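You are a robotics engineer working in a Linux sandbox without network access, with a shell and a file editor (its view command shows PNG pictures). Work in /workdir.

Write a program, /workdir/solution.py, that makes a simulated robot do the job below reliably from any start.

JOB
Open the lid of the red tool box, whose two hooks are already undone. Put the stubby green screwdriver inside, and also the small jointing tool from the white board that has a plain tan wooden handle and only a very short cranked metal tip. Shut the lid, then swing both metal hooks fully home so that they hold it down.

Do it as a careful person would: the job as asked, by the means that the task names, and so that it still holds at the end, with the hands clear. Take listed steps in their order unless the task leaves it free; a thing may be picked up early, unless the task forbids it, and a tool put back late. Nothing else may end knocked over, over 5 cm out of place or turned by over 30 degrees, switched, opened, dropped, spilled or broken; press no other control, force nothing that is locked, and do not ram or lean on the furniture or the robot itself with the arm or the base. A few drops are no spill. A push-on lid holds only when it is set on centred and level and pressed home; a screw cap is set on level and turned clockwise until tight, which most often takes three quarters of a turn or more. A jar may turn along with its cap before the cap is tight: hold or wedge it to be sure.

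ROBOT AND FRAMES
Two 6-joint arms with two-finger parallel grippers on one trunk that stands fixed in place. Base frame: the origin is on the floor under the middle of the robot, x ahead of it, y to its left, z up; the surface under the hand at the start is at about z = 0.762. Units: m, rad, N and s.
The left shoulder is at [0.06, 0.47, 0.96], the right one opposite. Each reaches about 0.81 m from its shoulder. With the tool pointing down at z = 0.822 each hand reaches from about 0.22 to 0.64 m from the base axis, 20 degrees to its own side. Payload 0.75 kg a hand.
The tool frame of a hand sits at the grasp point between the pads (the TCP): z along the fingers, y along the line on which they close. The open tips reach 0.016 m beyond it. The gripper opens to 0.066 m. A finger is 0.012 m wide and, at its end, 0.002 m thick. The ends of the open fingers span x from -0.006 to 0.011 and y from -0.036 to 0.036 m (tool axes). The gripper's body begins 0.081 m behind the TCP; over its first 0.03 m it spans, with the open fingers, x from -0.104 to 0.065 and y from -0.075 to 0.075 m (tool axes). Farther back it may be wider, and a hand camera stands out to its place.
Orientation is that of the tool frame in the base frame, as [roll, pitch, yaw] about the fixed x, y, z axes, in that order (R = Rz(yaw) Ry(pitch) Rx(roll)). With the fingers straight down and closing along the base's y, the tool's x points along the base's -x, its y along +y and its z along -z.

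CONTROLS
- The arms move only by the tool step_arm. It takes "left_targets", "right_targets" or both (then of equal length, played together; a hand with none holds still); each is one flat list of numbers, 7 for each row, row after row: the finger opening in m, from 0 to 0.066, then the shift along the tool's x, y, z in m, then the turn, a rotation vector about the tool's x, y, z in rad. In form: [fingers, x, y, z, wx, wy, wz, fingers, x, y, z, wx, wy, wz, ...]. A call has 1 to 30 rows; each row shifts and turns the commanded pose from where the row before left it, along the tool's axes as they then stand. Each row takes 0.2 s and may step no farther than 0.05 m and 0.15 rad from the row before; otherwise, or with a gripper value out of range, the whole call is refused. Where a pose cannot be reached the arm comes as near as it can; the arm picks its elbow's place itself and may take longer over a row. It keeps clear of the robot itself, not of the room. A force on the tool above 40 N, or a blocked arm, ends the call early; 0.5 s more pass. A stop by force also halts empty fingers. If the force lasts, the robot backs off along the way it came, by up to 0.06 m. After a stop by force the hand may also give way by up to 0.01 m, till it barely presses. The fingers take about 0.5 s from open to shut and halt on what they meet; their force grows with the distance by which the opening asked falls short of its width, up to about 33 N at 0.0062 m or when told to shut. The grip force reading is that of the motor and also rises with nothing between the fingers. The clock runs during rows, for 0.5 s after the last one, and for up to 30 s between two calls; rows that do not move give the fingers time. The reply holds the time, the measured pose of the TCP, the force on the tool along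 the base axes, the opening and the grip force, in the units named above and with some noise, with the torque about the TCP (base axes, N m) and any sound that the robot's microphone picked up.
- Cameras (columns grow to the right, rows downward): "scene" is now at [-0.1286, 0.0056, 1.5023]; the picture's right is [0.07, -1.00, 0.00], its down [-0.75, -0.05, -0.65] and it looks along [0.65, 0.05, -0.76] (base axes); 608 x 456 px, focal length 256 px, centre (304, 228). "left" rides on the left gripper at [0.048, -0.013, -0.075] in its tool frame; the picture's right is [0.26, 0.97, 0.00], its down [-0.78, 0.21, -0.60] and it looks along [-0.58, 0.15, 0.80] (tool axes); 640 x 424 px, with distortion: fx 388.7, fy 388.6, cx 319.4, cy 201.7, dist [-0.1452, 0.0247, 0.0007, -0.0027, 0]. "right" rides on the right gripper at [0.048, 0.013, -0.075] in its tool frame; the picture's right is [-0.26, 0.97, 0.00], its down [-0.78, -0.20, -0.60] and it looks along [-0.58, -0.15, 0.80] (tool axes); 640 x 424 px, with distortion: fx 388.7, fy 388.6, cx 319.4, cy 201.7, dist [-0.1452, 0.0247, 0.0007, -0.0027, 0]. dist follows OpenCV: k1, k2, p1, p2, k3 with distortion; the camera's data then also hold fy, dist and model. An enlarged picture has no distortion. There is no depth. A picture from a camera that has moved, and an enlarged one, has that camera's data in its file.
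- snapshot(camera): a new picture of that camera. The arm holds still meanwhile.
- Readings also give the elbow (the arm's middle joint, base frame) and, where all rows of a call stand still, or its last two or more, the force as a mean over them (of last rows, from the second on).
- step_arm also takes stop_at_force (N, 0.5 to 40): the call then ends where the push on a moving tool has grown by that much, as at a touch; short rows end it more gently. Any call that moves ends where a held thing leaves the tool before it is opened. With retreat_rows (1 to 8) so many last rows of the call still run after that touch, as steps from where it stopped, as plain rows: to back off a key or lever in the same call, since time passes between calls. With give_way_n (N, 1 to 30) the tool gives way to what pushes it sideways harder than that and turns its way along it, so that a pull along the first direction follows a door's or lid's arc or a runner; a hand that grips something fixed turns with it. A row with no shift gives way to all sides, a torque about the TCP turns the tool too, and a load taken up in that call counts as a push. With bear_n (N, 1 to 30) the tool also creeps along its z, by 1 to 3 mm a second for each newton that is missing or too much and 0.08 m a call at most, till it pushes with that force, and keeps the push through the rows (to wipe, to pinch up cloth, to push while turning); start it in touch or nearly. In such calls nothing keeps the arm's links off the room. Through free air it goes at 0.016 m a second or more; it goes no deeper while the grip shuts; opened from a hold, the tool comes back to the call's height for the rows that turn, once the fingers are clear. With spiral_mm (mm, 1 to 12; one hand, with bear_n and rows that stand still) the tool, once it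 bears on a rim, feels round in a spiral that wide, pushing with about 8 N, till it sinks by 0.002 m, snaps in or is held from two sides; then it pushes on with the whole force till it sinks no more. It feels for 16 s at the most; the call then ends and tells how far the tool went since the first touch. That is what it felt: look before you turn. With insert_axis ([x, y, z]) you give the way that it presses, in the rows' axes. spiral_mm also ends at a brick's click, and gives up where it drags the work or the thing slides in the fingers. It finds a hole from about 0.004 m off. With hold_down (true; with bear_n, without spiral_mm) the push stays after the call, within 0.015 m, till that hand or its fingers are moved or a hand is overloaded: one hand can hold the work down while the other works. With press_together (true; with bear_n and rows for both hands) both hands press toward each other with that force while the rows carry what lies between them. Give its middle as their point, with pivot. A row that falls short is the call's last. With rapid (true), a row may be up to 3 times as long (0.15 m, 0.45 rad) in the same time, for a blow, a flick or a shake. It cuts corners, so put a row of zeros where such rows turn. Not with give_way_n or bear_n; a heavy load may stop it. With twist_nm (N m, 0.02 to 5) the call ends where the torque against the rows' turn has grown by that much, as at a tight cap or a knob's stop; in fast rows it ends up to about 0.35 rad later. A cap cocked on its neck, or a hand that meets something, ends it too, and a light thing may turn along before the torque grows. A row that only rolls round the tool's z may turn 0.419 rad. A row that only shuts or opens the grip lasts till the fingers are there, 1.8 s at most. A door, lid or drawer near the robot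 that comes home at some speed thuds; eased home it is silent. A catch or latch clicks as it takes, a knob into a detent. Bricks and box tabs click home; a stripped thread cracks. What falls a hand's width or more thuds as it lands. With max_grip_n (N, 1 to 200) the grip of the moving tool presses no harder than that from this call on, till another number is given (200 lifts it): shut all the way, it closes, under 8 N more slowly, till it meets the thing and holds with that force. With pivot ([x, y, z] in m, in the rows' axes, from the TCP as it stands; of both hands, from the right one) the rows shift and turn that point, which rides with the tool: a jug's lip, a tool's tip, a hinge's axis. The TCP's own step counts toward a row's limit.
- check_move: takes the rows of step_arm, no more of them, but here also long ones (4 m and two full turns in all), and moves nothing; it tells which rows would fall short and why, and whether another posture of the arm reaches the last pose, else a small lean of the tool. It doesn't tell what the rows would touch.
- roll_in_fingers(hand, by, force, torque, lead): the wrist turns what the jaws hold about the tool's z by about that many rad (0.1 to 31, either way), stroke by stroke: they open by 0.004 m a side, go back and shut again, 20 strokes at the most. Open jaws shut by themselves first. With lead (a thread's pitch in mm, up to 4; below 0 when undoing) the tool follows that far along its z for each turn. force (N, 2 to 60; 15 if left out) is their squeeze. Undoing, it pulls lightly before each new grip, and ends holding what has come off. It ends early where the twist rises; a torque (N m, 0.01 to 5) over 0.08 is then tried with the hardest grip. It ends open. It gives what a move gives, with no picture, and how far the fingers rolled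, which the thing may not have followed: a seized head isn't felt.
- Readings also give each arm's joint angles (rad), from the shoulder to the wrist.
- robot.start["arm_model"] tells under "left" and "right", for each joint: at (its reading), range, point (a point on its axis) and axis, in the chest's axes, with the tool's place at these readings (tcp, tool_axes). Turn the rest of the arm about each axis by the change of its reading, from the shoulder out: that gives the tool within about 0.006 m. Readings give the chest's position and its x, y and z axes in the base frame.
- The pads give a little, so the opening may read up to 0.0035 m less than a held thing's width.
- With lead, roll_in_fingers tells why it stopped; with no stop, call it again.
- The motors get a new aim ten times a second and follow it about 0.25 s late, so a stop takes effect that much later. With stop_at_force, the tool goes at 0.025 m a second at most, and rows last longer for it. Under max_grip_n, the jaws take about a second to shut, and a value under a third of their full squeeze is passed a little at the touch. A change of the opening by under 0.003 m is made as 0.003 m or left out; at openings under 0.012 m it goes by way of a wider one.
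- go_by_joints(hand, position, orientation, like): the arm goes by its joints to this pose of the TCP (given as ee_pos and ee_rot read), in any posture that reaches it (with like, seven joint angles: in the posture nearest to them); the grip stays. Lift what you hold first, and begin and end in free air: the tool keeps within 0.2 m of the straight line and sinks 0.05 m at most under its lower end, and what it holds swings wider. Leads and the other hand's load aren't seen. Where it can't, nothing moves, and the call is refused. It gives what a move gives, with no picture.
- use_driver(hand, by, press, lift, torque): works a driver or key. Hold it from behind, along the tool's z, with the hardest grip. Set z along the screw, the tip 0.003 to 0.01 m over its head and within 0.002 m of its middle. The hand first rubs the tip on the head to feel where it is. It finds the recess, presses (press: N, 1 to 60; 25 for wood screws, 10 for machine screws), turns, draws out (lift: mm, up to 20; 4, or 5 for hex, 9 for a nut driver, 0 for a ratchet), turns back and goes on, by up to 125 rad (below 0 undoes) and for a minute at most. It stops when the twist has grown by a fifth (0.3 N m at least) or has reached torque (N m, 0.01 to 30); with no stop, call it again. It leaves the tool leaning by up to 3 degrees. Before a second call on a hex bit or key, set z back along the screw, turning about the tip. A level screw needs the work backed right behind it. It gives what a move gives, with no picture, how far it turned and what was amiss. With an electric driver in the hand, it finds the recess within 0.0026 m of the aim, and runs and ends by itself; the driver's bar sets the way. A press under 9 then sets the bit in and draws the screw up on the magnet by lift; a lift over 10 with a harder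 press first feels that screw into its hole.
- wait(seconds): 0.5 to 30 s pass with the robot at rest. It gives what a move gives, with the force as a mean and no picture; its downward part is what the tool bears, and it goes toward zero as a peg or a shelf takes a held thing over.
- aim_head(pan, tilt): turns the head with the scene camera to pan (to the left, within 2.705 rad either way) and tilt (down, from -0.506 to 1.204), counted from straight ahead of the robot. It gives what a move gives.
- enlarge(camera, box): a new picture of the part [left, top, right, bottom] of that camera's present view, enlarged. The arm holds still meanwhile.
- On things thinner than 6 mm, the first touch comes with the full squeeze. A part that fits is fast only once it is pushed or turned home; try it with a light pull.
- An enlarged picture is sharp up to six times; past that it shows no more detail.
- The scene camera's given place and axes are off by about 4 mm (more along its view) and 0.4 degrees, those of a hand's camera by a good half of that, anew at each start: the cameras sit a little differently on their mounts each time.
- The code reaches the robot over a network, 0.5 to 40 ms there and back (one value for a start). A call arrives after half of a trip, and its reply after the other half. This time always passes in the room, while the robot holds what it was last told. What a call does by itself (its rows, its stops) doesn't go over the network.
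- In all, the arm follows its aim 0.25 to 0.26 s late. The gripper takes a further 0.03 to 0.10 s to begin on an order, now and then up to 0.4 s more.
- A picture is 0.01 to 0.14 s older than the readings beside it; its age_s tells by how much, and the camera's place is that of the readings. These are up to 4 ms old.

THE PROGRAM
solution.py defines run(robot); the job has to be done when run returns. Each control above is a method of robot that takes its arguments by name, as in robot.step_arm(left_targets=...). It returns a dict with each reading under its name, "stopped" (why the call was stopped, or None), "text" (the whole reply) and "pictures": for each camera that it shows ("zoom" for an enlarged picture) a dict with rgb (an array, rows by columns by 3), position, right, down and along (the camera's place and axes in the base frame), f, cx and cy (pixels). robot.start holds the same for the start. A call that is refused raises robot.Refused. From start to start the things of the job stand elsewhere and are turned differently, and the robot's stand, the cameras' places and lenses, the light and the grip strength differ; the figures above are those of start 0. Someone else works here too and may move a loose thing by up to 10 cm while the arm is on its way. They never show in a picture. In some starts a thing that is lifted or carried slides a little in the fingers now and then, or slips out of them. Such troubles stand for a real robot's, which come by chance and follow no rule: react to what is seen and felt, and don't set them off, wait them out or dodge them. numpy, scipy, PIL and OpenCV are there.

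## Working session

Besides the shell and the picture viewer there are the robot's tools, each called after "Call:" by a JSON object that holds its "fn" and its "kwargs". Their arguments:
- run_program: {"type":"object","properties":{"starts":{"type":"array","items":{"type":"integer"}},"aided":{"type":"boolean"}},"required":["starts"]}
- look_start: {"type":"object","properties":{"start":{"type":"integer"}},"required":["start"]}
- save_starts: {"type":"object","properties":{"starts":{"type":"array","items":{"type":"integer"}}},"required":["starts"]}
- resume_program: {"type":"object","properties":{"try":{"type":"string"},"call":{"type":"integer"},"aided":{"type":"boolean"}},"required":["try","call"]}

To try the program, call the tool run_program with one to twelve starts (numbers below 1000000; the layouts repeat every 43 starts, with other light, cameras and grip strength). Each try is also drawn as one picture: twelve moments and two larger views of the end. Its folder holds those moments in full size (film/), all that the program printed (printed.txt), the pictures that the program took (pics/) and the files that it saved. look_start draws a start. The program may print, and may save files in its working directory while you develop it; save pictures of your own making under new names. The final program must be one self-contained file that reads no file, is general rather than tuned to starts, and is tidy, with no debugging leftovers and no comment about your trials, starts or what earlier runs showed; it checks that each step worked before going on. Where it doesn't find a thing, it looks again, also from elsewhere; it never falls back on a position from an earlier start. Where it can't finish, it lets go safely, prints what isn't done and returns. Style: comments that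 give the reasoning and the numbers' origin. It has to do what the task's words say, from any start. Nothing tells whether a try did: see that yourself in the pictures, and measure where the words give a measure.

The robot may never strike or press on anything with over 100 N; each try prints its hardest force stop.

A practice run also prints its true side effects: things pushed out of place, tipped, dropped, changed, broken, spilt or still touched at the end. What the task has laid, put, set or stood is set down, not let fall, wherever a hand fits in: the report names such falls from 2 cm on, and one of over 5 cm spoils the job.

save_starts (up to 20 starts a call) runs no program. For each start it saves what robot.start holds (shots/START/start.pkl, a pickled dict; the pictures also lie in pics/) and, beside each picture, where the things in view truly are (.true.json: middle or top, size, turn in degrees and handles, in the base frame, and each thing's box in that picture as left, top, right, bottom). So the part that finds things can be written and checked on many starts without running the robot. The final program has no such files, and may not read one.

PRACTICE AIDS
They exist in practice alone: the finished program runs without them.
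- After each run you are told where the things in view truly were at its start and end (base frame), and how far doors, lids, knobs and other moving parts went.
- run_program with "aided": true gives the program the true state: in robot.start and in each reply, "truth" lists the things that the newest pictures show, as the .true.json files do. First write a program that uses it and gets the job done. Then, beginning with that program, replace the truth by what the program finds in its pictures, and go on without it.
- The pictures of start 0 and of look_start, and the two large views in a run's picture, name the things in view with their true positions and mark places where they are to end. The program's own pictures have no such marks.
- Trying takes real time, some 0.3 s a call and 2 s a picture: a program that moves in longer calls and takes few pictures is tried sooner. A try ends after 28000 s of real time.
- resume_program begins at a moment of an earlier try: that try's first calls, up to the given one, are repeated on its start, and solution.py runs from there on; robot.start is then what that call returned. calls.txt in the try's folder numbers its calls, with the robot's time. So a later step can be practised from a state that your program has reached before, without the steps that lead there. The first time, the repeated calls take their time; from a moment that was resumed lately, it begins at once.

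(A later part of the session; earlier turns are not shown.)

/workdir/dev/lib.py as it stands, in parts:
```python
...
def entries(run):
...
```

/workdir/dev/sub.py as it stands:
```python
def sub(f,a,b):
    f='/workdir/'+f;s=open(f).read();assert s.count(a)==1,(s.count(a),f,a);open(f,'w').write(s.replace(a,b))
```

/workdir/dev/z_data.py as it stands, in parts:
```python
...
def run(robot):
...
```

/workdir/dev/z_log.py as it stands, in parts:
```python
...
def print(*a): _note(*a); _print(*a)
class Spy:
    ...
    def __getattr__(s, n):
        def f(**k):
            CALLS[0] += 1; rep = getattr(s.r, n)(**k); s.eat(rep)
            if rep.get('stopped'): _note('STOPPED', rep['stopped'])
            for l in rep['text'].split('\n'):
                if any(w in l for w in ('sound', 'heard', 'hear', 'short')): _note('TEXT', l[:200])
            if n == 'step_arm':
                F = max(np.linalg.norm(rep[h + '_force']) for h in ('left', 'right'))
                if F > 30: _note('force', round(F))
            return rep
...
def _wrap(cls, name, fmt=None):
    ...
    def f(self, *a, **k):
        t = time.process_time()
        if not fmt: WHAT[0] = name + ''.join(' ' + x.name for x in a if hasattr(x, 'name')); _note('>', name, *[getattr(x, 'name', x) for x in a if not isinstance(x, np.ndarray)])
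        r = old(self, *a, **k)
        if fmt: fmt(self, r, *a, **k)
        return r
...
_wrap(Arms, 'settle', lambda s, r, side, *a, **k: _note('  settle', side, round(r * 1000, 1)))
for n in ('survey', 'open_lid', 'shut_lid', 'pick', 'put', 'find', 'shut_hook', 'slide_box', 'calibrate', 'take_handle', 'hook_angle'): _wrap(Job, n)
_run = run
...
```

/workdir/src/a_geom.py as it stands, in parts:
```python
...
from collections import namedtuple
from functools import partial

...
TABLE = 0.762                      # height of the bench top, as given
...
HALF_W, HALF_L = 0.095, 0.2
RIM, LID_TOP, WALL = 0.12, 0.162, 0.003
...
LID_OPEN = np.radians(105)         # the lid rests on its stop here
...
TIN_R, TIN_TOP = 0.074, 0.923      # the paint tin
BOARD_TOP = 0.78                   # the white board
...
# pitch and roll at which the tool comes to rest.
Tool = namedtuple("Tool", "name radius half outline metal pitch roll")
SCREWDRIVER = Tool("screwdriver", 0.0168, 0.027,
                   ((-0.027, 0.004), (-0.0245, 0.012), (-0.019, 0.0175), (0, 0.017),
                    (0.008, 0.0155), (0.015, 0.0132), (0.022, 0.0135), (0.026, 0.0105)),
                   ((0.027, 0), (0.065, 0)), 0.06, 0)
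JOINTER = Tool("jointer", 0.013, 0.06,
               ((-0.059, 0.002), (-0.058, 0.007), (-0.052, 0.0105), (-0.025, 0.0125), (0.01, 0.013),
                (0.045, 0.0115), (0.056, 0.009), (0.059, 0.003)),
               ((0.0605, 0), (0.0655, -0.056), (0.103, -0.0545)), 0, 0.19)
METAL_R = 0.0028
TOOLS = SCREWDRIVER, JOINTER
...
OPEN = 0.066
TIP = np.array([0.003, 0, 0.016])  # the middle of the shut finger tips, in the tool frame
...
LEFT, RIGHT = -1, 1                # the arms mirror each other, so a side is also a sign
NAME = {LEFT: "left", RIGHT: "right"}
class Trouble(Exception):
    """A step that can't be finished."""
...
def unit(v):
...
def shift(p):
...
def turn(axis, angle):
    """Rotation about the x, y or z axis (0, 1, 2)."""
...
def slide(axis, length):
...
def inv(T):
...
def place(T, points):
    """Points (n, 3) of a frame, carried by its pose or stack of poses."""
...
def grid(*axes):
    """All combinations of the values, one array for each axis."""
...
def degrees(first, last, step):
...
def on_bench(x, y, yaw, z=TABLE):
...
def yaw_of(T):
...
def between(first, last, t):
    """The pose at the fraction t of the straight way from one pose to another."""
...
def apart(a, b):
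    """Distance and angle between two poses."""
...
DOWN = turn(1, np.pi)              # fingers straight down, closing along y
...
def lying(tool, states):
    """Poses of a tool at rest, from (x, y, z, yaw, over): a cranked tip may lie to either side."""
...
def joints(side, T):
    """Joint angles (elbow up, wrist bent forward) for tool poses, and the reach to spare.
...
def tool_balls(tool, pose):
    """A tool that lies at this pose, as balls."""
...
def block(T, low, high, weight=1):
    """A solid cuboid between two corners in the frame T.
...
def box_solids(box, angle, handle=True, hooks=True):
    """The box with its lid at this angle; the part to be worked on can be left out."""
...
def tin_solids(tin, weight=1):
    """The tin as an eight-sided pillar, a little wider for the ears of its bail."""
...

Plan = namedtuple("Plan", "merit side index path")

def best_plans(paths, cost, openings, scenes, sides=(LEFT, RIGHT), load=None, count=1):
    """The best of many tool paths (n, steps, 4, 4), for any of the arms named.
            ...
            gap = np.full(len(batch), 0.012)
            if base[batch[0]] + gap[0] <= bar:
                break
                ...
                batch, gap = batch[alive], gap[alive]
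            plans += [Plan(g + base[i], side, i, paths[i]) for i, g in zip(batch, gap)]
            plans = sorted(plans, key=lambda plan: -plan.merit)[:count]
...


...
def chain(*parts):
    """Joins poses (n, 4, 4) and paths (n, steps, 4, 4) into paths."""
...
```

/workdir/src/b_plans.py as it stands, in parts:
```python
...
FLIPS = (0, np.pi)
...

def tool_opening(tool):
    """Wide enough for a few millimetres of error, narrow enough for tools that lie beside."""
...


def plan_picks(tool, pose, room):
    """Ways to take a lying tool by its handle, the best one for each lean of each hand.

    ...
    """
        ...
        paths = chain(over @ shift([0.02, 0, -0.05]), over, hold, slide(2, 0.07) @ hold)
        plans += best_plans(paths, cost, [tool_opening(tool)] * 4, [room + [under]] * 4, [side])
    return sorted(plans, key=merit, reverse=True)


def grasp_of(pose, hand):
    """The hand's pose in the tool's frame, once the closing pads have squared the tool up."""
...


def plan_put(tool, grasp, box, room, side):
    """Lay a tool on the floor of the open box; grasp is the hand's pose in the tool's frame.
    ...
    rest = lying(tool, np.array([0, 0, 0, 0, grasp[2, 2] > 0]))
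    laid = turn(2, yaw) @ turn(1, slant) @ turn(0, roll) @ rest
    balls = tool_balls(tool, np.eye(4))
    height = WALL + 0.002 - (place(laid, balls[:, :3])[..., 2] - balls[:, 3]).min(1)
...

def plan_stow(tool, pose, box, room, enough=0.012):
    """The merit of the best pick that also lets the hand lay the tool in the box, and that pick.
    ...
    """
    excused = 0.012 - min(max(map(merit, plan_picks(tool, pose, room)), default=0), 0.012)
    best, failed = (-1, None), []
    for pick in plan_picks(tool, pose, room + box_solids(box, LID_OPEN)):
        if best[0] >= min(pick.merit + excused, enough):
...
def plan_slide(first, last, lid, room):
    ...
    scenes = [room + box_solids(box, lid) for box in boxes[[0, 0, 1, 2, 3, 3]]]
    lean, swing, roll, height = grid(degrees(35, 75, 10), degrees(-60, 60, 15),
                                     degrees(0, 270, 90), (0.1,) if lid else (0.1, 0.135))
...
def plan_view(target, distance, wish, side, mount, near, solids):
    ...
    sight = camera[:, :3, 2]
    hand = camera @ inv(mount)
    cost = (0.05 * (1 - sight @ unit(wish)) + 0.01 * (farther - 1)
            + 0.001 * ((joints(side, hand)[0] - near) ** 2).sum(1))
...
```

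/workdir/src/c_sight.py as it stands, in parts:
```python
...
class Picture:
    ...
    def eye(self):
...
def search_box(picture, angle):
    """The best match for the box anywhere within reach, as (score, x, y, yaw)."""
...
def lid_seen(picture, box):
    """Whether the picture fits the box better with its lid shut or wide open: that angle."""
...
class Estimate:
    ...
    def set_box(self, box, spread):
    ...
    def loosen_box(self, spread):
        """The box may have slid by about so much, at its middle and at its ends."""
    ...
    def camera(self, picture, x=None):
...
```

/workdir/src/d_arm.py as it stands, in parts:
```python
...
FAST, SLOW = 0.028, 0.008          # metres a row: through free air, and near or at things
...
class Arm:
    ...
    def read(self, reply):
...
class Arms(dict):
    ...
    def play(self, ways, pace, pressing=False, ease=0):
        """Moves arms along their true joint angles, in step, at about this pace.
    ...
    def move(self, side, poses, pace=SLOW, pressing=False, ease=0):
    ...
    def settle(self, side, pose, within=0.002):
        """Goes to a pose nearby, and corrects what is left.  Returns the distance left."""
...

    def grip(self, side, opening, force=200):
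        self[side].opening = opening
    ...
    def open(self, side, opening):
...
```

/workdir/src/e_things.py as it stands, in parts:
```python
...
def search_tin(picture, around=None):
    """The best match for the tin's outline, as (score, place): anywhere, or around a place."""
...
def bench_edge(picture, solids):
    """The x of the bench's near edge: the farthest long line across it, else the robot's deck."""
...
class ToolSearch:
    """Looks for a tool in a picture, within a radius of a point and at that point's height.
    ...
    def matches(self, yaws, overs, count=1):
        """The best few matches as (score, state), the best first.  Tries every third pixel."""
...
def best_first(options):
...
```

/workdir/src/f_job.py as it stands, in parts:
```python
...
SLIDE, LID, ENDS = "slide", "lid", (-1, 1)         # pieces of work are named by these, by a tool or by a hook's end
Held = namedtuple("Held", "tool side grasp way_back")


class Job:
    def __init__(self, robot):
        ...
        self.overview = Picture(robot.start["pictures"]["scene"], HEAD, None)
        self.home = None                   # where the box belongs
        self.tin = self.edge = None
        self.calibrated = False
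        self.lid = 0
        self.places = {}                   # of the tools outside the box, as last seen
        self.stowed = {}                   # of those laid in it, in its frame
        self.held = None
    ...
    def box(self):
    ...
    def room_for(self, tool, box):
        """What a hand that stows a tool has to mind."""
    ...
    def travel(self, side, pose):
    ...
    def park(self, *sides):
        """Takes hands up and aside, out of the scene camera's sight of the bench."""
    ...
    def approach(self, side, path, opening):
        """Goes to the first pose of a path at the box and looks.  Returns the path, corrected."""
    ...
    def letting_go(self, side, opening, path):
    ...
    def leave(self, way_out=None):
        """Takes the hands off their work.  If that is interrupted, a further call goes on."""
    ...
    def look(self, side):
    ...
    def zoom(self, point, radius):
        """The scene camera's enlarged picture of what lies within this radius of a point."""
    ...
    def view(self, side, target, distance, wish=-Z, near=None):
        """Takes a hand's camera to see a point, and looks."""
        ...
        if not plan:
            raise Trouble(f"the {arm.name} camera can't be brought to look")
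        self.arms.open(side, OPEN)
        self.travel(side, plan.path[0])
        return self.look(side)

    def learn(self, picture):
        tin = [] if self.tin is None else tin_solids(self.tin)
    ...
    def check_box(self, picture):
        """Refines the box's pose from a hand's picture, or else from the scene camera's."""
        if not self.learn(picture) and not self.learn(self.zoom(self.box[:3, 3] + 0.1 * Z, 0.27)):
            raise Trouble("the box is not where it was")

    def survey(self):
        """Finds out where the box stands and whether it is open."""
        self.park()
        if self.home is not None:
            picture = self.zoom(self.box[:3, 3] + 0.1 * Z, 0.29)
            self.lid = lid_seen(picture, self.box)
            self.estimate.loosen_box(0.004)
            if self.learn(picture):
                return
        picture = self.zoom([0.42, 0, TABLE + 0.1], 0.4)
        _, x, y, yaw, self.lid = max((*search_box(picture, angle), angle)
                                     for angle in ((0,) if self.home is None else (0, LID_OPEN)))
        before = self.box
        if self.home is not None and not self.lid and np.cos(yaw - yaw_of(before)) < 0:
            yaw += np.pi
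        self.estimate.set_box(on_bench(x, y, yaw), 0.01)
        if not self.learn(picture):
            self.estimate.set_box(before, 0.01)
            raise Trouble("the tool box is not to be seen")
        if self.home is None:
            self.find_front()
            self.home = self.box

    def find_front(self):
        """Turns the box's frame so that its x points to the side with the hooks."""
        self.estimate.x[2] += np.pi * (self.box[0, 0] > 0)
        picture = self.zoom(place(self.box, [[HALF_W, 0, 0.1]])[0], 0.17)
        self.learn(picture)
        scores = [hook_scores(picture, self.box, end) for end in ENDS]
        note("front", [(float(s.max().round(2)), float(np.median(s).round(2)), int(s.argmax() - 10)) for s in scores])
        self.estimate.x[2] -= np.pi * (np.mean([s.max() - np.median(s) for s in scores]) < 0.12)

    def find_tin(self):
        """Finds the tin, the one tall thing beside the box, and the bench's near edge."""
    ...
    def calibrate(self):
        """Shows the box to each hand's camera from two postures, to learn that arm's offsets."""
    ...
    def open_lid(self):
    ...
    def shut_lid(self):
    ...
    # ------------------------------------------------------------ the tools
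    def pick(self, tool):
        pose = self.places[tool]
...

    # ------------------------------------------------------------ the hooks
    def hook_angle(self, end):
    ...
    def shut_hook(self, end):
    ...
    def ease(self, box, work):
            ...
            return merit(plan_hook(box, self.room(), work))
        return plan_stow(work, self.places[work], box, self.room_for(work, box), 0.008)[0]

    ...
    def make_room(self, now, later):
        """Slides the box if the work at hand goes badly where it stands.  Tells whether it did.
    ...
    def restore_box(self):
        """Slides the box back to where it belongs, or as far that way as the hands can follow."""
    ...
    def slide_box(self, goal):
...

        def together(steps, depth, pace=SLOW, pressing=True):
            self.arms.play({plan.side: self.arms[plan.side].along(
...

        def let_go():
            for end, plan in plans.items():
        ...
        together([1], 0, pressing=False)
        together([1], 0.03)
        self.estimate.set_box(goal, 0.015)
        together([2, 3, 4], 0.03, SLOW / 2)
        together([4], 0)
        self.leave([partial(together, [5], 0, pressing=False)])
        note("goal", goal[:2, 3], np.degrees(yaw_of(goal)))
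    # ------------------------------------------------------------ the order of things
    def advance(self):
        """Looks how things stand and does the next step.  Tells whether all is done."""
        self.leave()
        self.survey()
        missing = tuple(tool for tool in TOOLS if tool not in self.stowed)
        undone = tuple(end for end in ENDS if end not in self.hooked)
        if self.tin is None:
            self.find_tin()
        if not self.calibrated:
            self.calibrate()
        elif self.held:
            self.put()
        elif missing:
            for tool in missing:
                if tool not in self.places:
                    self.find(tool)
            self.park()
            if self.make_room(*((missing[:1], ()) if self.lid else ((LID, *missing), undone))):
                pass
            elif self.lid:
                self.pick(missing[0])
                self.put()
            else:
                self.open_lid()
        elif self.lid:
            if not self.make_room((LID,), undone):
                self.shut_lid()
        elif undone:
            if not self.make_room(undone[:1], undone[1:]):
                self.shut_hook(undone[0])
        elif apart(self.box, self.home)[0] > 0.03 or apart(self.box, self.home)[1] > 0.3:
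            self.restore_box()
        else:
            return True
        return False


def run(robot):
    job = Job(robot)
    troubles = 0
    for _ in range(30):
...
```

```bash
cd /workdir/runs/013_start48 && tail -12 calls.txt | cut -c1-420; grep -n "^\[14[3-9]\]\|^\[15" notes.txt | cut -c1-200; cd ../../dev; cat > j6.py <<'E'
exec(open('ds.py').read())
for run,calls in(('013_start48',(146,148,149)),('013_start45',(69,))):
  for e in entries(run):
    if e['call'] in calls or (run[-2:]=='48' and 144<e['call']):
        s=e['camera'];T=e['hands'][s][0];print(e['call'],T[:3,3],T[:3,2],joints(s,T))
E
python j6.py
```

```text
143 237.8 s snapshot
144 241.3 s step_arm
145 241.3 s snapshot
146 243.2 s step_arm
147 243.2 s snapshot
148 244.2 s step_arm
149 245.7 s step_arm
150 246.8 s step_arm
151 247.9 s step_arm
152 248.8 s step_arm
153 250.1 s step_arm
154 251.6 s step_arm
56:[143] screwdriver 2 0.8068914394214697 [ 0.374  0.622  0.771 -2.723  0.   ] {'name': 'stubby screwdriver', 'centre': [0.357, 0.613, 0.771], 'size': [0.095, 0.036, 0.033], 'yaw': -156.0, 'tilt': 166
57:[146]   settle -1 0.9
58:[151]   settle -1 3.5
59:[152] STOPPED stopped in row 1 (left hand): the force on the tool passed its limit at 40 N (the readings are from after the stop); the commanded pose is now the measured one
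60:[152] trouble Halted('stopped in row 1 (left hand): the force on the tool passed its limit at 40 N (the readings are from after the stop); the commanded pose is now the measured one')
61:[154] cpu 11
145 [0.358 0.617 0.869] [-0.003  0.002 -1.   ] (array([-0.455,  0.117,  2.105, -0.005,  0.921, -0.038]), np.float64(0.08654444469136609))
147 [0.376 0.623 0.819] [ 0.003 -0.004 -1.   ] (array([-0.454,  0.281,  2.08 ,  0.006,  0.78 , -0.03 ]), np.float64(0.06960316023311416))
69 [ 0.665 -0.317  0.832] [ 0.465 -0.182 -0.866] (array([ 0.355,  0.854,  1.08 , -0.456,  0.855, -2.165]), np.float64(0.037861803917016205))
```

```bash
cd /workdir/runs/ && grep -h "slide\|force\|goal\|settle\|STOP\|Trouble\|learn 0" 012_start56/notes.txt | cut -c1-170 | head -90
```

```text
[3]   learn 0 True [  0.94 254.     0.72] box [ 0.455 -0.07 ] -5.4 (array([12. ,  2.9]), 'lid', -0.0)
[4]   learn 0 True [  0.95 431.     0.64] box [ 0.455 -0.071] 174.6 (array([11.7,  2.3]), 'lid', -0.0)
[5]   learn 0 True [  0.95 257.     0.19] box [ 0.455 -0.071] -5.4 (array([11.6,  2.2]), 'lid', -0.0)
[16]   learn 0 True [  0.94 359.     0.23] box [ 0.449 -0.073] -5.4 (array([5.7, 0.2]), 'lid', -0.0)
[21] > slide_box
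[27]   learn 0 True [  0.94 382.     0.18] box [ 0.449 -0.073] -5.4 (array([5.7, 0.1]), 'lid', -0.0)
[28] slide [array([-2. ,  1.9, -0.6]), array([-1.8,  0.6,  0.3])]
[29] force 36
[29] slide [array([ 8.7, 12.9, -3.2]), array([10.4, -7. , -5.3])]
[30] slide [array([ 7.3, 15.8, -2.7]), array([18.1, -4.9, -6.6])]
[31] slide [array([1.2, 1.9, 0.2]), array([ 0.1,  0.6, -3.9])]
[32] slide [array([ 0.2, -0.5, -0.4]), array([-0.5,  1.1, -5.1])]
[32] goal [ 0.42  -0.071] 0.0
[36]   learn 0 True [  0.94 354.     1.52] box [ 0.44  -0.066] -3.0 (array([5.3, 1.7]), 'lid', -0.0)
[36] > slide_box
[41]   learn 0 True [  0.92 387.     1.12] box [ 0.441 -0.067] -3.0 (array([5.5, 1.2]), 'lid', -0.0)
[42] slide [array([ 1. , -1.1, -2.2]), array([-0.4, -1.1,  2.1])]
[43] force 37
[43] slide [array([ 8.2, 10.6, -4.9]), array([ 9.6, -9.2, -3.5])]
[44] slide [array([ 4. , 17.2, -3. ]), array([19.8, -3.4, -6.7])]
[45] slide [array([-0.9,  0.2, -1.3]), array([-0.1,  0.4, -3.1])]
[46] slide [array([ 0.1,  0.2, -1.3]), array([-3.1,  1.7, -6.1])]
[46] goal [ 0.42  -0.071] 0.0
[49]   learn 0 True [  0.95 354.     1.45] box [ 0.44  -0.068] -2.9 (array([4.7, 1.4]), 'lid', -0.0)
[49] > slide_box
[54]   learn 0 True [  0.92 385.     1.08] box [ 0.44  -0.068] -2.9 (array([4.8, 1. ]), 'lid', -0.0)
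[55] slide [array([ 0.1, -0.1, -1.6]), array([-1. , -1.8,  1.1])]
[56] force 35
[56] slide [array([ 7.7, 10.9, -4. ]), array([11.7, -9.6, -3.8])]
[57] slide [array([ 5.8, 16.2, -2.9]), array([21.1, -4.9, -6.5])]
[58] slide [array([ 0. , -0.3, -0.7]), array([ 2.3, -0.8, -3. ])]
[59] slide [array([-0.2,  1.3, -1.9]), array([ 2.2,  0.5, -4.7])]
[59] goal [ 0.42  -0.071] 0.0
[62]   learn 0 True [  0.94 354.     0.81] box [ 0.431 -0.068] -1.0 (array([4.5, 0.9]), 'lid', -0.0)
[68]   settle -1 1.1
[70] force 31
[73]   settle -1 5.7
[75] force 33
[77] force 33
[86]   learn 0 True [  0.75 500.     1.96] box [ 0.423 -0.069] -0.9 (array([5.6, 0.2]), 'lid', 105.0)
[92]   settle -1 2.3
[97]   settle -1 1.7
[99] STOPPED stopped in row 5 (left hand): the held thing left the tool; the commanded pose is now the measured one
[99] Trouble: stopped in row 5 (left hand): the held thing left the tool; the commanded pose is now the measured one
[102]   learn 0 True [  0.77 500.     0.43] box [ 0.421 -0.068] -0.8 (array([4.5, 0.8]), 'lid', 105.0)
[102] Trouble: the screwdriver has slipped out of the fingers
[103]   learn 0 True [  0.78 500.     0.4 ] box [ 0.421 -0.068] -0.8 (array([4.5, 0.8]), 'lid', 105.0)
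[110]   settle -1 1.6
[113]   settle -1 1.8
[116] STOPPED stopped in row 8 (left hand): the held thing left the tool; the commanded pose is now the measured one
[116] Trouble: stopped in row 8 (left hand): the held thing left the tool; the commanded pose is now the measured one
[118]   learn 0 True [  0.75 500.     0.44] box [ 0.421 -0.068] -0.7 (array([4.4, 1.1]), 'lid', 105.0)
[118] Trouble: the screwdriver has slipped out of the fingers
[119]   learn 0 True [  0.77 500.     0.37] box [ 0.421 -0.068] -0.8 (array([4.3, 1.1]), 'lid', 105.0)
[120] Trouble: no hand can both take the screwdriver and lay it in the box
```

```bash
cd /workdir && export OMP_NUM_THREADS=1 && grep -n "\.index" src/*.py; python - <<'E'
import sys; sys.path.insert(0,'dev')
from sub import sub
sub('src/a_geom.py','"merit side index path"','"merit side opening path"')
sub('src/a_geom.py','Plan(g + base[i], side, i, paths[i])','Plan(g + base[i], side, openings[0], paths[i])')
s=open('src/b_plans.py').read()
a=s.index('def tool_opening');b=s.index('def grasp_of')
s=s[:a]+'''def plan_picks(tool, pose, room, site=0):
    """Ways to take a lying tool by its handle, the best one for each lean of each hand.

    The finger tips go a few millimetres past the handle's axis, if possible at the site wished
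    (-1 to 1 along the handle).  They open 11 mm a side: enough for the aim's error, and narrow
    enough for tools that lie beside.  Close to a wall they open less, so that the hand can lean
    away from it without one finger digging into the ground.
    The path: standing off with the camera on the tool, above it, at it, lifted.
    """
    pose = on_bench(*pose[:2, 3], yaw_of(pose), pose[2, 3])
    under = block(pose, (-0.07, -0.07, -0.2), (0.07, 0.07, -tool.radius), 3)
    plans = []
    for gap, rolls, dips in ((0.011, degrees(-14, 14, 7), tool.radius - np.array([0.005, 0.008])),
                             (0.006, degrees(-32, 32, 8), [0.004])):
        skew, roll, along, dip = grid(degrees(-20, 20, 10), rolls,
                                      np.array([-0.5, -0.2, 0, 0.2, 0.5]) * tool.half, dips)
        for side, pitch, flip in itertools.product(NAME, degrees(-60, 60, 10), FLIPS):
            hold = (pose @ slide(0, along) @ turn(2, skew) @ turn(0, roll) @ slide(2, -dip)
                    @ turn(1, pitch) @ DOWN @ turn(2, flip) @ shift(-TIP))
            over = slide(2, 0.04) @ hold
            cost = (0.004 * pitch ** 2 + 0.015 * roll ** 2 + 0.03 * skew ** 2 + max(dips) - dip
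                    + 0.1 * np.abs(along - site * tool.half) * (1 + 2 * abs(site)) + (0.011 - gap))
            paths = chain(over @ shift([0.02, 0, -0.05]), over, hold, slide(2, 0.07) @ hold)
            plans += best_plans(paths, cost, [2 * (tool.radius + gap)] * 4, [room + [under]] * 4,
                                [side])
        if max(map(merit, plans), default=-1) > 0.005:
            break
    return sorted(plans, key=merit, reverse=True)


'''+s[b:]
open('src/b_plans.py','w').write(s)
sub('src/b_plans.py','''    laid = turn(2, yaw) @ turn(1, slant) @ turn(0, roll) @ rest
''','''    closing = (rest @ grasp)[:3, 1]        # roll counts from where this line is level
    laid = turn(2, yaw) @ turn(1, slant) @ turn(0, roll - np.arctan(closing[2] / closing[1])) @ rest
''')
sub('src/b_plans.py','''[tool_opening(tool)] * 4,
                     [solids] * 4''','''[2 * tool.radius + 0.018] * 4,
                     [solids] * 4''')
sub('src/b_plans.py','''def plan_stow(tool, pose, box, room, enough=0.012):''','''def plan_stow(tool, pose, box, room, site=0, enough=0.012):''')
sub('src/b_plans.py','''plan_picks(tool, pose, room)), default''','''plan_picks(tool, pose, room, site)), default''')
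sub('src/b_plans.py','''room + box_solids(box, LID_OPEN)):''','''room + box_solids(box, LID_OPEN), site):''')
sub('src/b_plans.py','''grid(degrees(35, 75, 10), degrees(-60, 60, 15),''','''grid(degrees(15, 75, 10), degrees(-60, 60, 15),''')
sub('src/b_plans.py','''    hand = camera @ inv(mount)
''','''    hand = camera @ turn(0, 0.15) @ inv(mount)     # low in the picture the fingers are wider apart
''')

sub('src/d_arm.py','''    def grip(self, side''','''    def lower(self, side, poses, pace=SLOW):
        """Goes down along poses.  A hand that comes to rest on something sooner eases off there."""
        arm, pose = self[side], poses[-1]
        self.move(side, poses, pace, pressing=True, ease=0.008)
        short = arm.pose[2, 3] - pose[2, 3]
        note("lower", ((arm.pose[:3, 3] - pose[:3, 3]) * 1000).round(1))
        if short > 0.003:
            self.move(side, slide(2, short) @ pose)
        elif apart(arm.pose, pose)[0] > 0.002:
            arm.planned = arm.motors
            self.move(side, pose)

    def grip(self, side''')

s=open('src/f_job.py').read()
a=s.index('    def pick(self, tool)');b=s.index('    # ------------------------------------------------------------ the hooks')
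s=s[:a]+'''    def sweep(self, tool):
        """Pictures of all places where a tool may lie, each with a middle and a radius to search.

        The scene camera comes first.  Then the hands look, beginning where the tool was last, or
        else where the box hides the board from the scene camera.
        """
        low = (TABLE + BOARD_TOP) / 2 + tool.radius
        on_tin = np.r_[self.tin, TIN_TOP + tool.radius]
        sight = self.box[:3, 3] + LID_TOP * Z - self.overview.eye
        hint = self.lost.get(tool, self.overview.eye + sight * (low - self.overview.eye[2]) / sight[2])
        tiles = [(np.array([0.52, y, low]), 0.28) for y in (-0.4, 0, 0.4)]
        spots = [(point, 0.17) for point in
                 np.array(grid((0.31, 0.49, 0.67), np.linspace(-0.6, 0.6, 7), [low])).T]
        spots += [(point, 0.12) for point in
                  place(self.box, [(0, y, WALL + tool.radius) for y in (-0.1, 0.1) if self.lid])]
        self.park()
        for middle, radius in [(on_tin, TIN_R)] * (tool is SCREWDRIVER) + nearest_first(tiles, hint):
            yield self.zoom(middle, radius + 0.04), middle, radius
        for middle, radius in nearest_first(spots + [(on_tin, TIN_R)], hint):
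            with suppress(Unseen):
                yield self.view(self.side_for(middle), middle, 0.36), middle, radius

    def find(self, tool):
        """A tool's pose, or None.  A likely match is checked at once, doubtful ones at the end."""
        doubtful = []
        for picture, middle, radius in self.sweep(tool):
            search = ToolSearch(picture, tool, middle, radius)
            for score, state in search.matches(degrees(0, 355, 5), tool.overs, 3):
                note("  match", picture.camera, round(float(score), 2), state)
                if score > LIKELY:
                    score, pose = self.confirm(tool, picture.eye, state)
                    if score > SURE:
                        return pose
                doubtful.append((score, picture.eye, state))
        checked = best_first(self.confirm(tool, *match[1:]) for match in best_first(doubtful)[:4])
        return checked[0][1] if checked and checked[0][0] > LIKELY else None

    def confirm(self, tool, eye, state):
        """Looks at a match from another side.  Returns its score and its pose.

        The two lines of sight cross at the tool, which tells what it lies on.
        """
        first = unit(state[:3] - eye)
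        aside = unit(first * [1, 1, 0] + 1e-6)
        try:
            picture = self.view(self.side_for(state[:3]), state[:3], 0.26, -Z - 0.5 * aside)
        except Unseen:
            return 0, None
        search = ToolSearch(picture, tool, state[:3], 0.04)
        score, state = search.matches(state[3] + degrees(-20, 20, 5), tool.overs, 2)[0]
        second = unit(state[:3] - picture.eye)
        reach = np.linalg.lstsq(np.c_[second, -first], eye - picture.eye, rcond=None)[0][0]
        # The crossing errs by a few millimetres, mostly upward, and tells little where the lines
        # are nearly parallel.
        height = picture.eye[2] + reach * second[2] if first @ second < 0.96 else state[2]
        state[:3] += second * (self.rest_height(tool, state, height) - state[2]) / second[2]
        note("  confirm", round(float(score), 2), state, round(height, 4), np.degrees(np.arccos(first @ second)).round())
        return score, lying(tool, state)

    def rest_height(self, tool, point, height):
        """The height of a tool's axis: on the level that fits a measured height, if one does."""
        ground = TABLE + WALL * self.in_box(point)
        levels = np.array([ground, BOARD_TOP, TIN_TOP]) + tool.radius
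        level = levels[levels < height + 0.006].max(initial=levels[0])
        return level if height - level < 0.012 else height - 0.004

    def in_box(self, point):
        x, y, z = place(inv(self.box), [point[:3]])[0]
        return abs(x) < HALF_W and abs(y) < HALF_L and z < RIM / 2

    def spot(self, tool, picture, least):
        """Corrects a tool's place from a hand's picture, where it should score at least so much."""
        self.learn(picture)
        pose = self.places[tool]
        search = ToolSearch(picture, tool, pose[:3, 3], 0.013)
        score, state = search.matches(yaw_of(pose) + degrees(-10, 10, 5), [pose[2, 2] < 0])[0]
        note("  spot", round(float(score), 2), state, ((state[:3] - pose[:3, 3]) @ pose[:3, :3] * 1000).round(1))
        if score < least:
            self.lose(tool, pose)
            raise Trouble(f"the {tool.name} is not where it was")
        self.places[tool] = lying(tool, state)

    def lose(self, tool, pose):
        self.places.pop(tool, None)
        self.lost[tool] = pose[:3, 3]

    def stow_plan(self, tool, box, enough=0.012):
        """After a miss the fingers try another site, as something may lie beside the first."""
        site = (0, 0.5, -0.5)[self.misses[tool] % 3]
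        return plan_stow(tool, self.places[tool], box, self.room_for(tool, box), site, enough)

    def pick(self, tool, plan):
        side, arm, pose = plan.side, self.arms[plan.side], self.places[tool]
        path, near = inv(pose) @ plan.path, joints(side, plan.path[0])[0]
        self.spot(tool, self.view(side, pose[:3, 3], 0.25, near=near), 0.42)
        # The nearer pictures show only a part of the tool, but from much the posture of the
        # grip, so that the arm's own error cancels.
        self.travel(side, self.places[tool] @ path[0])
        self.spot(tool, self.look(side), 0.37)
        self.way_out = [partial(self.arms.follow, side, self.places[tool] @ path[1::-1], 2 * SLOW)]
        self.arms.settle(side, self.places[tool] @ path[1], 0.004)
        self.spot(tool, self.look(side), 0.33)
        pose = self.places[tool]
        path = pose @ path
        self.lose(tool, pose)
        self.misses[tool] += 1
        self.way_out = self.letting_go(side, plan.opening, path[2::-1])
        self.arms.open(side, plan.opening)
        self.arms.settle(side, between(path[1], path[2], 0.25))
        self.arms.lower(side, path[2:3])
        width = self.arms.grip(side, 0)
        note("grip", tool.name, width)
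        if not holds(tool, width):
            raise Trouble(f"the fingers missed the {tool.name}")
        self.misses[tool] -= 1
        grasp = grasp_of(pose, arm.pose)
        arm.load = tool_balls(tool, inv(grasp))
        self.held = Held(tool, side, grasp, np.array([path[3], path[1], arm.pose]), plan.opening)
        self.leave([partial(self.arms.follow, side, path[2:], 2 * SLOW)])

    def check_grip(self):
        """Tells whether a tool is still between the fingers, and forgets it if it isn't."""
        if self.held:
            arm = self.arms[self.held.side]
            if not holds(self.held.tool, self.arms.grip(arm.side, 0)):
                self.lose(self.held.tool, arm.pose)
                self.held = arm.load = None
        return bool(self.held)

    def lay(self, way, opening):
        """Lowers the held tool along a way, from the first pose of it, and lets go."""
        tool, side, grasp = self.held[:3]
        arm = self.arms[side]
        self.way_out = [partial(self.arms.follow, side, way[::-1], 2 * SLOW)]
        self.arms.settle(side, way[0], 0.005)
        self.arms.lower(side, way[1:], 1.5 * SLOW)
        if not self.check_grip():
            raise Trouble(f"the {tool.name} has slipped out of the fingers")
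        laid = arm.pose @ inv(grasp)
        self.held = arm.load = None
        self.lost[tool] = laid[:3, 3]
        self.leave(self.letting_go(side, opening, way[::-1]))
        return laid

    def put(self):
        """Lays the held tool in the box, and looks that it is there."""
        tool, side, grasp, way_back, opening = self.held
        if self.in_box(way_back[-1, :3, 3]):       # it had fallen in: it is only set down afresh
            laid = self.put_back()
        else:
            plan = self.lid and plan_put(tool, grasp, self.box, self.room_for(tool, self.box), side)
            if not plan:
                self.put_back()
                raise Trouble(f"the {tool.name} can't be laid in the box as it was held")
            laid = self.lay(self.approach(side, plan.path[::-1], 0), plan.opening)
        self.stowed[tool] = inv(self.box) @ laid
        middle = np.r_[laid[:2, 3], TABLE + WALL + tool.radius]
        picture = self.view(side, middle, 0.3)
        self.learn(picture)
        score, state = ToolSearch(picture, tool, middle, 0.08).matches(degrees(0, 355, 5),
                                                                       tool.overs, 3)[0]
        note("  inside", round(float(score), 2), state)
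        pose = lying(tool, state) if score > LIKELY else self.find(tool)
        if pose is None:
            print(f"The {tool.name} was laid on the box's floor, but is not to be seen there.")
        elif self.in_box(pose[:3, 3]):
            self.stowed[tool] = inv(self.box) @ pose
        else:
            del self.stowed[tool]
            self.places[tool] = pose
            raise Trouble(f"the {tool.name} has not stayed in the box")

    def put_back(self):
        self.travel(self.held.side, self.held.way_back[0])
        return self.lay(self.held.way_back, self.held.opening)

    def stow(self, tool):
        fallen_in = self.in_box(self.places[tool][:3, 3])
        if not fallen_in and self.make_room((tool,), ()):
            return
        _, plan = self.stow_plan(tool, self.box)
        if fallen_in and (not plan or self.misses[tool] > 2):      # no hand fits in there
            self.stowed[tool] = inv(self.box) @ self.places.pop(tool)
        elif plan:
            self.pick(tool, plan)
            self.put()
        else:
            self.lose(tool, self.places[tool])
            raise Trouble(f"no hand can both take the {tool.name} and lay it in the box")

'''+s[b:]
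open('src/f_job.py','w').write(s)
F='src/f_job.py'
sub(F,'''Held = namedtuple("Held", "tool side grasp way_back")
''','''Held = namedtuple("Held", "tool side grasp way_back opening")
# A tool in full sight scores over SURE; other tools, edges and shadows seldom reach LIKELY.
LIKELY, SURE = 0.46, 0.52


class Unseen(Trouble):
    """No camera can be brought to a place."""


def holds(tool, width):
    """Whether the fingers stand as they do on a tool's handle, which tapers."""
    return -0.009 < width - 2 * tool.radius < 0.006


def nearest_first(places, point):
    return sorted(places, key=lambda entry: np.linalg.norm(entry[0][:2] - point[:2]))
''')
sub(F,'''        self.stowed = {} ''','''        self.lost = {}                     # where those were last whose place isn't known
        self.misses = dict.fromkeys(TOOLS, 0)
        self.stowed = {} ''')
sub(F,'''            raise Trouble(f"the {arm.name} camera can't be brought to look")
        self.arms.open(side, OPEN)
''','''            raise Unseen(f"the {arm.name} camera can't be brought to look")
        self.arms.open(side, OPEN)
''')
sub(F,'''    def learn(self, picture):''','''    def side_for(self, point):
        """The arm on a point's side; the other one makes way."""
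        side = LEFT if point[1] > 0 else RIGHT
        self.park(-side)
        return side

    def learn(self, picture):''')
sub(F,'''        return plan_stow(work, self.places[work], box, self.room_for(work, box), 0.008)[0]''','''        return self.stow_plan(work, box, 0.008)[0]''')
s=open(F).read()
a=s.index('    def advance(self)')
s=s[:a]+'''    def advance(self):
        """Looks how things stand and does the next step.  Tells whether all is done."""
        self.check_grip()
        self.leave()
        if self.held:
            self.put()
        self.survey()
        missing = tuple(tool for tool in TOOLS if tool not in self.stowed)
        undone = tuple(end for end in ENDS if end not in self.hooked)
        unplaced = [tool for tool in missing if tool not in self.places]
        if not self.calibrated:
            self.calibrate()
        elif unplaced:
            pose = self.find(unplaced[0])
            if pose is None:
                raise Trouble(f"the {unplaced[0].name} is not to be seen")
            self.places[unplaced[0]] = pose
        elif missing and not self.lid:
            if not self.make_room((LID, *missing), undone):
                self.open_lid()
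        elif missing:
            self.stow(missing[0])
        elif self.lid:
            if not self.make_room((LID,), undone):
                self.shut_lid()
        elif undone:
            if not self.make_room(undone[:1], undone[1:]):
                self.shut_hook(undone[0])
        elif apart(self.box, self.home)[0] > 0.03 or apart(self.box, self.home)[1] > 0.3:
            self.restore_box()
        else:
            return True
        return False

    def give_up(self):
        """Sets down what is held, takes the hands away and says what is left to do."""
        for step in (self.leave, lambda: self.check_grip() and self.put_back(), self.leave, self.park):
            with suppress(Trouble):
                step()
        left = [f"put the {tool.name} in the box" for tool in TOOLS if tool not in self.stowed]
        left += ["shut the lid"] * bool(left or self.lid)
        left += ["swing the hooks home"] * (len(self.hooked) < len(ENDS))
        print("Not done:", ", ".join(left or ["slide the box back to its place"]))


def run(robot):
    job = Job(robot)
    troubles = []
    for _ in range(70):                    # the job takes about a dozen steps if nothing goes amiss
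        try:
            if job.advance():
                print("Both tools are in the box; the lid is shut and both hooks are home.")
                return
            troubles.append(None)
        except Trouble as trouble:
            print(f"Trying again, as {trouble}.")
            troubles.append(str(trouble))
            if troubles[-8:].count(troubles[-1]) > 3:
                break
    job.give_up()
'''
a=s.index('    def survey(self)');b=s.index('    def find_front')
s=s[:a]+'''    def survey(self):
        """Finds out where the box and the tin stand, and whether the box is open."""
        self.park()
        self.find_box()
        self.find_tin()
        if self.home is None:
            self.find_front()
            self.home = self.box
        elif self.last_seen is not None and apart(self.last_seen, self.box)[0] > 0.025:
            self.home = self.box @ inv(self.last_seen) @ self.home     # someone else has moved it
        self.last_seen = self.box

    def find_box(self):
        if self.home is not None:
            picture = self.zoom(self.box[:3, 3] + 0.1 * Z, 0.29)
            self.lid = lid_seen(picture, self.box)
            self.estimate.loosen_box(0.004)
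            if self.learn(picture):
                return
        picture = self.zoom([0.42, 0, TABLE + 0.1], 0.4)
        _, x, y, yaw, self.lid = max((*search_box(picture, angle), angle)
                                     for angle in ((0,) if self.home is None else (0, LID_OPEN)))
        before = self.box
        if self.home is not None and not self.lid and np.cos(yaw - yaw_of(before)) < 0:
            yaw += np.pi
        self.estimate.set_box(on_bench(x, y, yaw), 0.01)
        if not self.learn(picture):
            self.estimate.set_box(before, 0.01)
            raise Trouble("the tool box is not to be seen")

'''+s[b:]
open(F,'w').write(s)
sub(F,'''        self.learn(picture)
        score, self.tin = search_tin(picture, search_tin(picture)[1])
        self.edge = bench_edge(picture, box_solids(self.box, self.lid) + tin_solids(self.tin))
        note("tin", score, self.tin, self.edge)
''','''        score, tin = search_tin(picture, search_tin(picture)[1])
        if self.tin is None or score > 0.7:        # else the open lid hides it
            self.tin = tin
        self.edge = self.edge or bench_edge(picture, box_solids(self.box, self.lid) + tin_solids(tin))
        note("tin", score, tin, self.edge)
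''')
sub(F,'''        self.home = None                   # where the box belongs
''','''        self.home = None                   # where the box belongs
        self.last_seen = None              # where it stood, unless the hands have slid it since
''')
s=open(F).read()
a=s.index('        def together(steps');b=s.index('        def let_go')
s=s[:a]+'''        lead = {end: np.zeros(3) for end in ENDS}

        def together(steps, depth, pace=SLOW, pressing=True):
            self.arms.play({plan.side: self.arms[plan.side].along(
                shift(lead[end] * (depth > 0) - end * depth * ways[steps]) @ plan.path[steps])
                for end, plan in plans.items()}, pace, pressing)
            note("slide", [((self.arms[p.side].pose[:3, 3] - p.path[steps[-1], :3, 3]) @ between(first, goal, np.clip((steps[-1] - 1) / 3, 0, 1))[:3, :3] * 1000).round(1) for p in plans.values()])

        def make_up(step):
            """The squeeze and the drag bend the soft arms aside; the commands lead by that much."""
            lag = {end: plan.path[step, :3, 3] - self.arms[plan.side].pose[:3, 3]
                   for end, plan in plans.items()}
            squeeze = (lag[1] - lag[-1]) @ ways[step] / 2 * ways[step]
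            for end in ENDS:
                lead[end] += np.clip(lag[end] - end * squeeze, -0.015, 0.015)

'''+s[b:]
open(F,'w').write(s)
sub(F,'''        together([1], 0.03)
        self.estimate.set_box(goal, 0.015)
        together([2, 3, 4], 0.03, SLOW / 2)
        together([4], 0)
''','''        self.last_seen = None
        together([1], SQUEEZE)
        self.estimate.set_box(goal, 0.015)
        for made, steps in ((1, [2, 3, 4]), (4, [4])):
            make_up(made)
            together(steps, SQUEEZE, SLOW / 2)
        together([4], 0)
''')
sub(F,'''class Unseen(''','''SQUEEZE = 0.025                    # how far beyond their plan the hands aim to hold the box


class Unseen(''')
sub(F,'''LIKELY, SURE = 0.46, 0.52


''','''LIKELY, SURE = 0.46, 0.52
''')
sub('src/a_geom.py','from functools','from contextlib import suppress\nfrom functools')
sub('src/a_geom.py','"name radius half outline metal pitch roll"','"name radius half outline metal pitch roll overs"')
sub('src/a_geom.py','0.06, 0)\n','0.06, 0, (0,))\n')
sub('src/a_geom.py','0, 0.19)','0, 0.19, (0, 1))')
sub('dev/z_log.py',"'calibrate', 'take_handle'","'calibrate', 'stow', 'take_handle'")
sub('dev/z_log.py',"for x in a if not isinstance(x, np.ndarray)]","for x in a if not isinstance(x, (np.ndarray, Plan))]")
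sub('dev/z_log.py',"if n == 'step_arm':","if n == 'step_arm':\n                s.last = rep")
E
./mk.sh dev/z_log.py; sed -n '/def slide_box/,/def advance/p' src/f_job.py
```

```text
1969 solution.py
    def slide_box(self, goal):
        _, plans = plan_slide(self.box, goal, self.lid, self.room())
        if not all(plans.values()):
            raise Trouble("the box's ends are out of reach")
        first = self.box
        for plan in plans.values():
            self.arms.grip(plan.side, 0, 10)
            self.travel(plan.side, plan.path[0])
        self.check_box(self.zoom(self.box[:3, 3] + 0.1 * Z, 0.27))
        if apart(first, self.box)[0] > 0.008:
            raise Trouble("the box has been moved")
        ways = np.array([between(first, goal, t) for t in (0, 0, 1 / 3, 2 / 3, 1, 1)])[:, :3, 1]

        lead = {end: np.zeros(3) for end in ENDS}

        def together(steps, depth, pace=SLOW, pressing=True):
            self.arms.play({plan.side: self.arms[plan.side].along(
                shift(lead[end] * (depth > 0) - end * depth * ways[steps]) @ plan.path[steps])
                for end, plan in plans.items()}, pace, pressing)
            note("slide", [((self.arms[p.side].pose[:3, 3] - p.path[steps[-1], :3, 3]) @ between(first, goal, np.clip((steps[-1] - 1) / 3, 0, 1))[:3, :3] * 1000).round(1) for p in plans.values()])

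        def make_up(step):
            """The squeeze and the drag bend the soft arms aside; the commands lead by that much."""
            lag = {end: plan.path[step, :3, 3] - self.arms[plan.side].pose[:3, 3]
                   for end, plan in plans.items()}
            squeeze = (lag[1] - lag[-1]) @ ways[step] / 2 * ways[step]
            for end in ENDS:
                lead[end] += np.clip(lag[end] - end * squeeze, -0.015, 0.015)

        def let_go():
            for end, plan in plans.items():
                pose = shift(0.02 * end * ways[2]) @ self.arms[plan.side].pose
                self.arms.move(plan.side, [pose, slide(2, 0.04) @ pose], 2 * SLOW)

        self.way_out = [let_go]
        together([1], 0, pressing=False)
        self.last_seen = None
        together([1], SQUEEZE)
        self.estimate.set_box(goal, 0.015)
        for made, steps in ((1, [2, 3, 4]), (4, [4])):
            make_up(made)
            together(steps, SQUEEZE, SLOW / 2)
        together([4], 0)
        self.leave([partial(together, [5], 0, pressing=False)])
        note("goal", goal[:2, 3], np.degrees(yaw_of(goal)))

    # ------------------------------------------------------------ the order of things
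    def advance(self):
```

```bash
cd /workdir; ls; wc -l src/*.py dev/z_log.py; cat mk.sh; ls runs | tail -20
```

```text
__pycache__
dev
mk.sh
mont.py
pics
runs
shots
solution.py
src
start0
tab.py
view
  364 src/a_geom.py
  245 src/b_plans.py
  342 src/c_sight.py
  146 src/d_arm.py
  158 src/e_things.py
  661 src/f_job.py
   53 dev/z_log.py
 1969 total
#!/bin/bash
cd /workdir; cat src/[a-y]_*.py "$@" > solution.py; python -m py_compile solution.py && wc -l solution.py
002_start1
005_start2
006_start2
007_start8
008_start13
008_start6
008_start8
008_start9
009_start25
010_start14
010_start21
010_start3
011_start8
012_start43
012_start56
013_start45
013_start48
013_start52
013_start59
```

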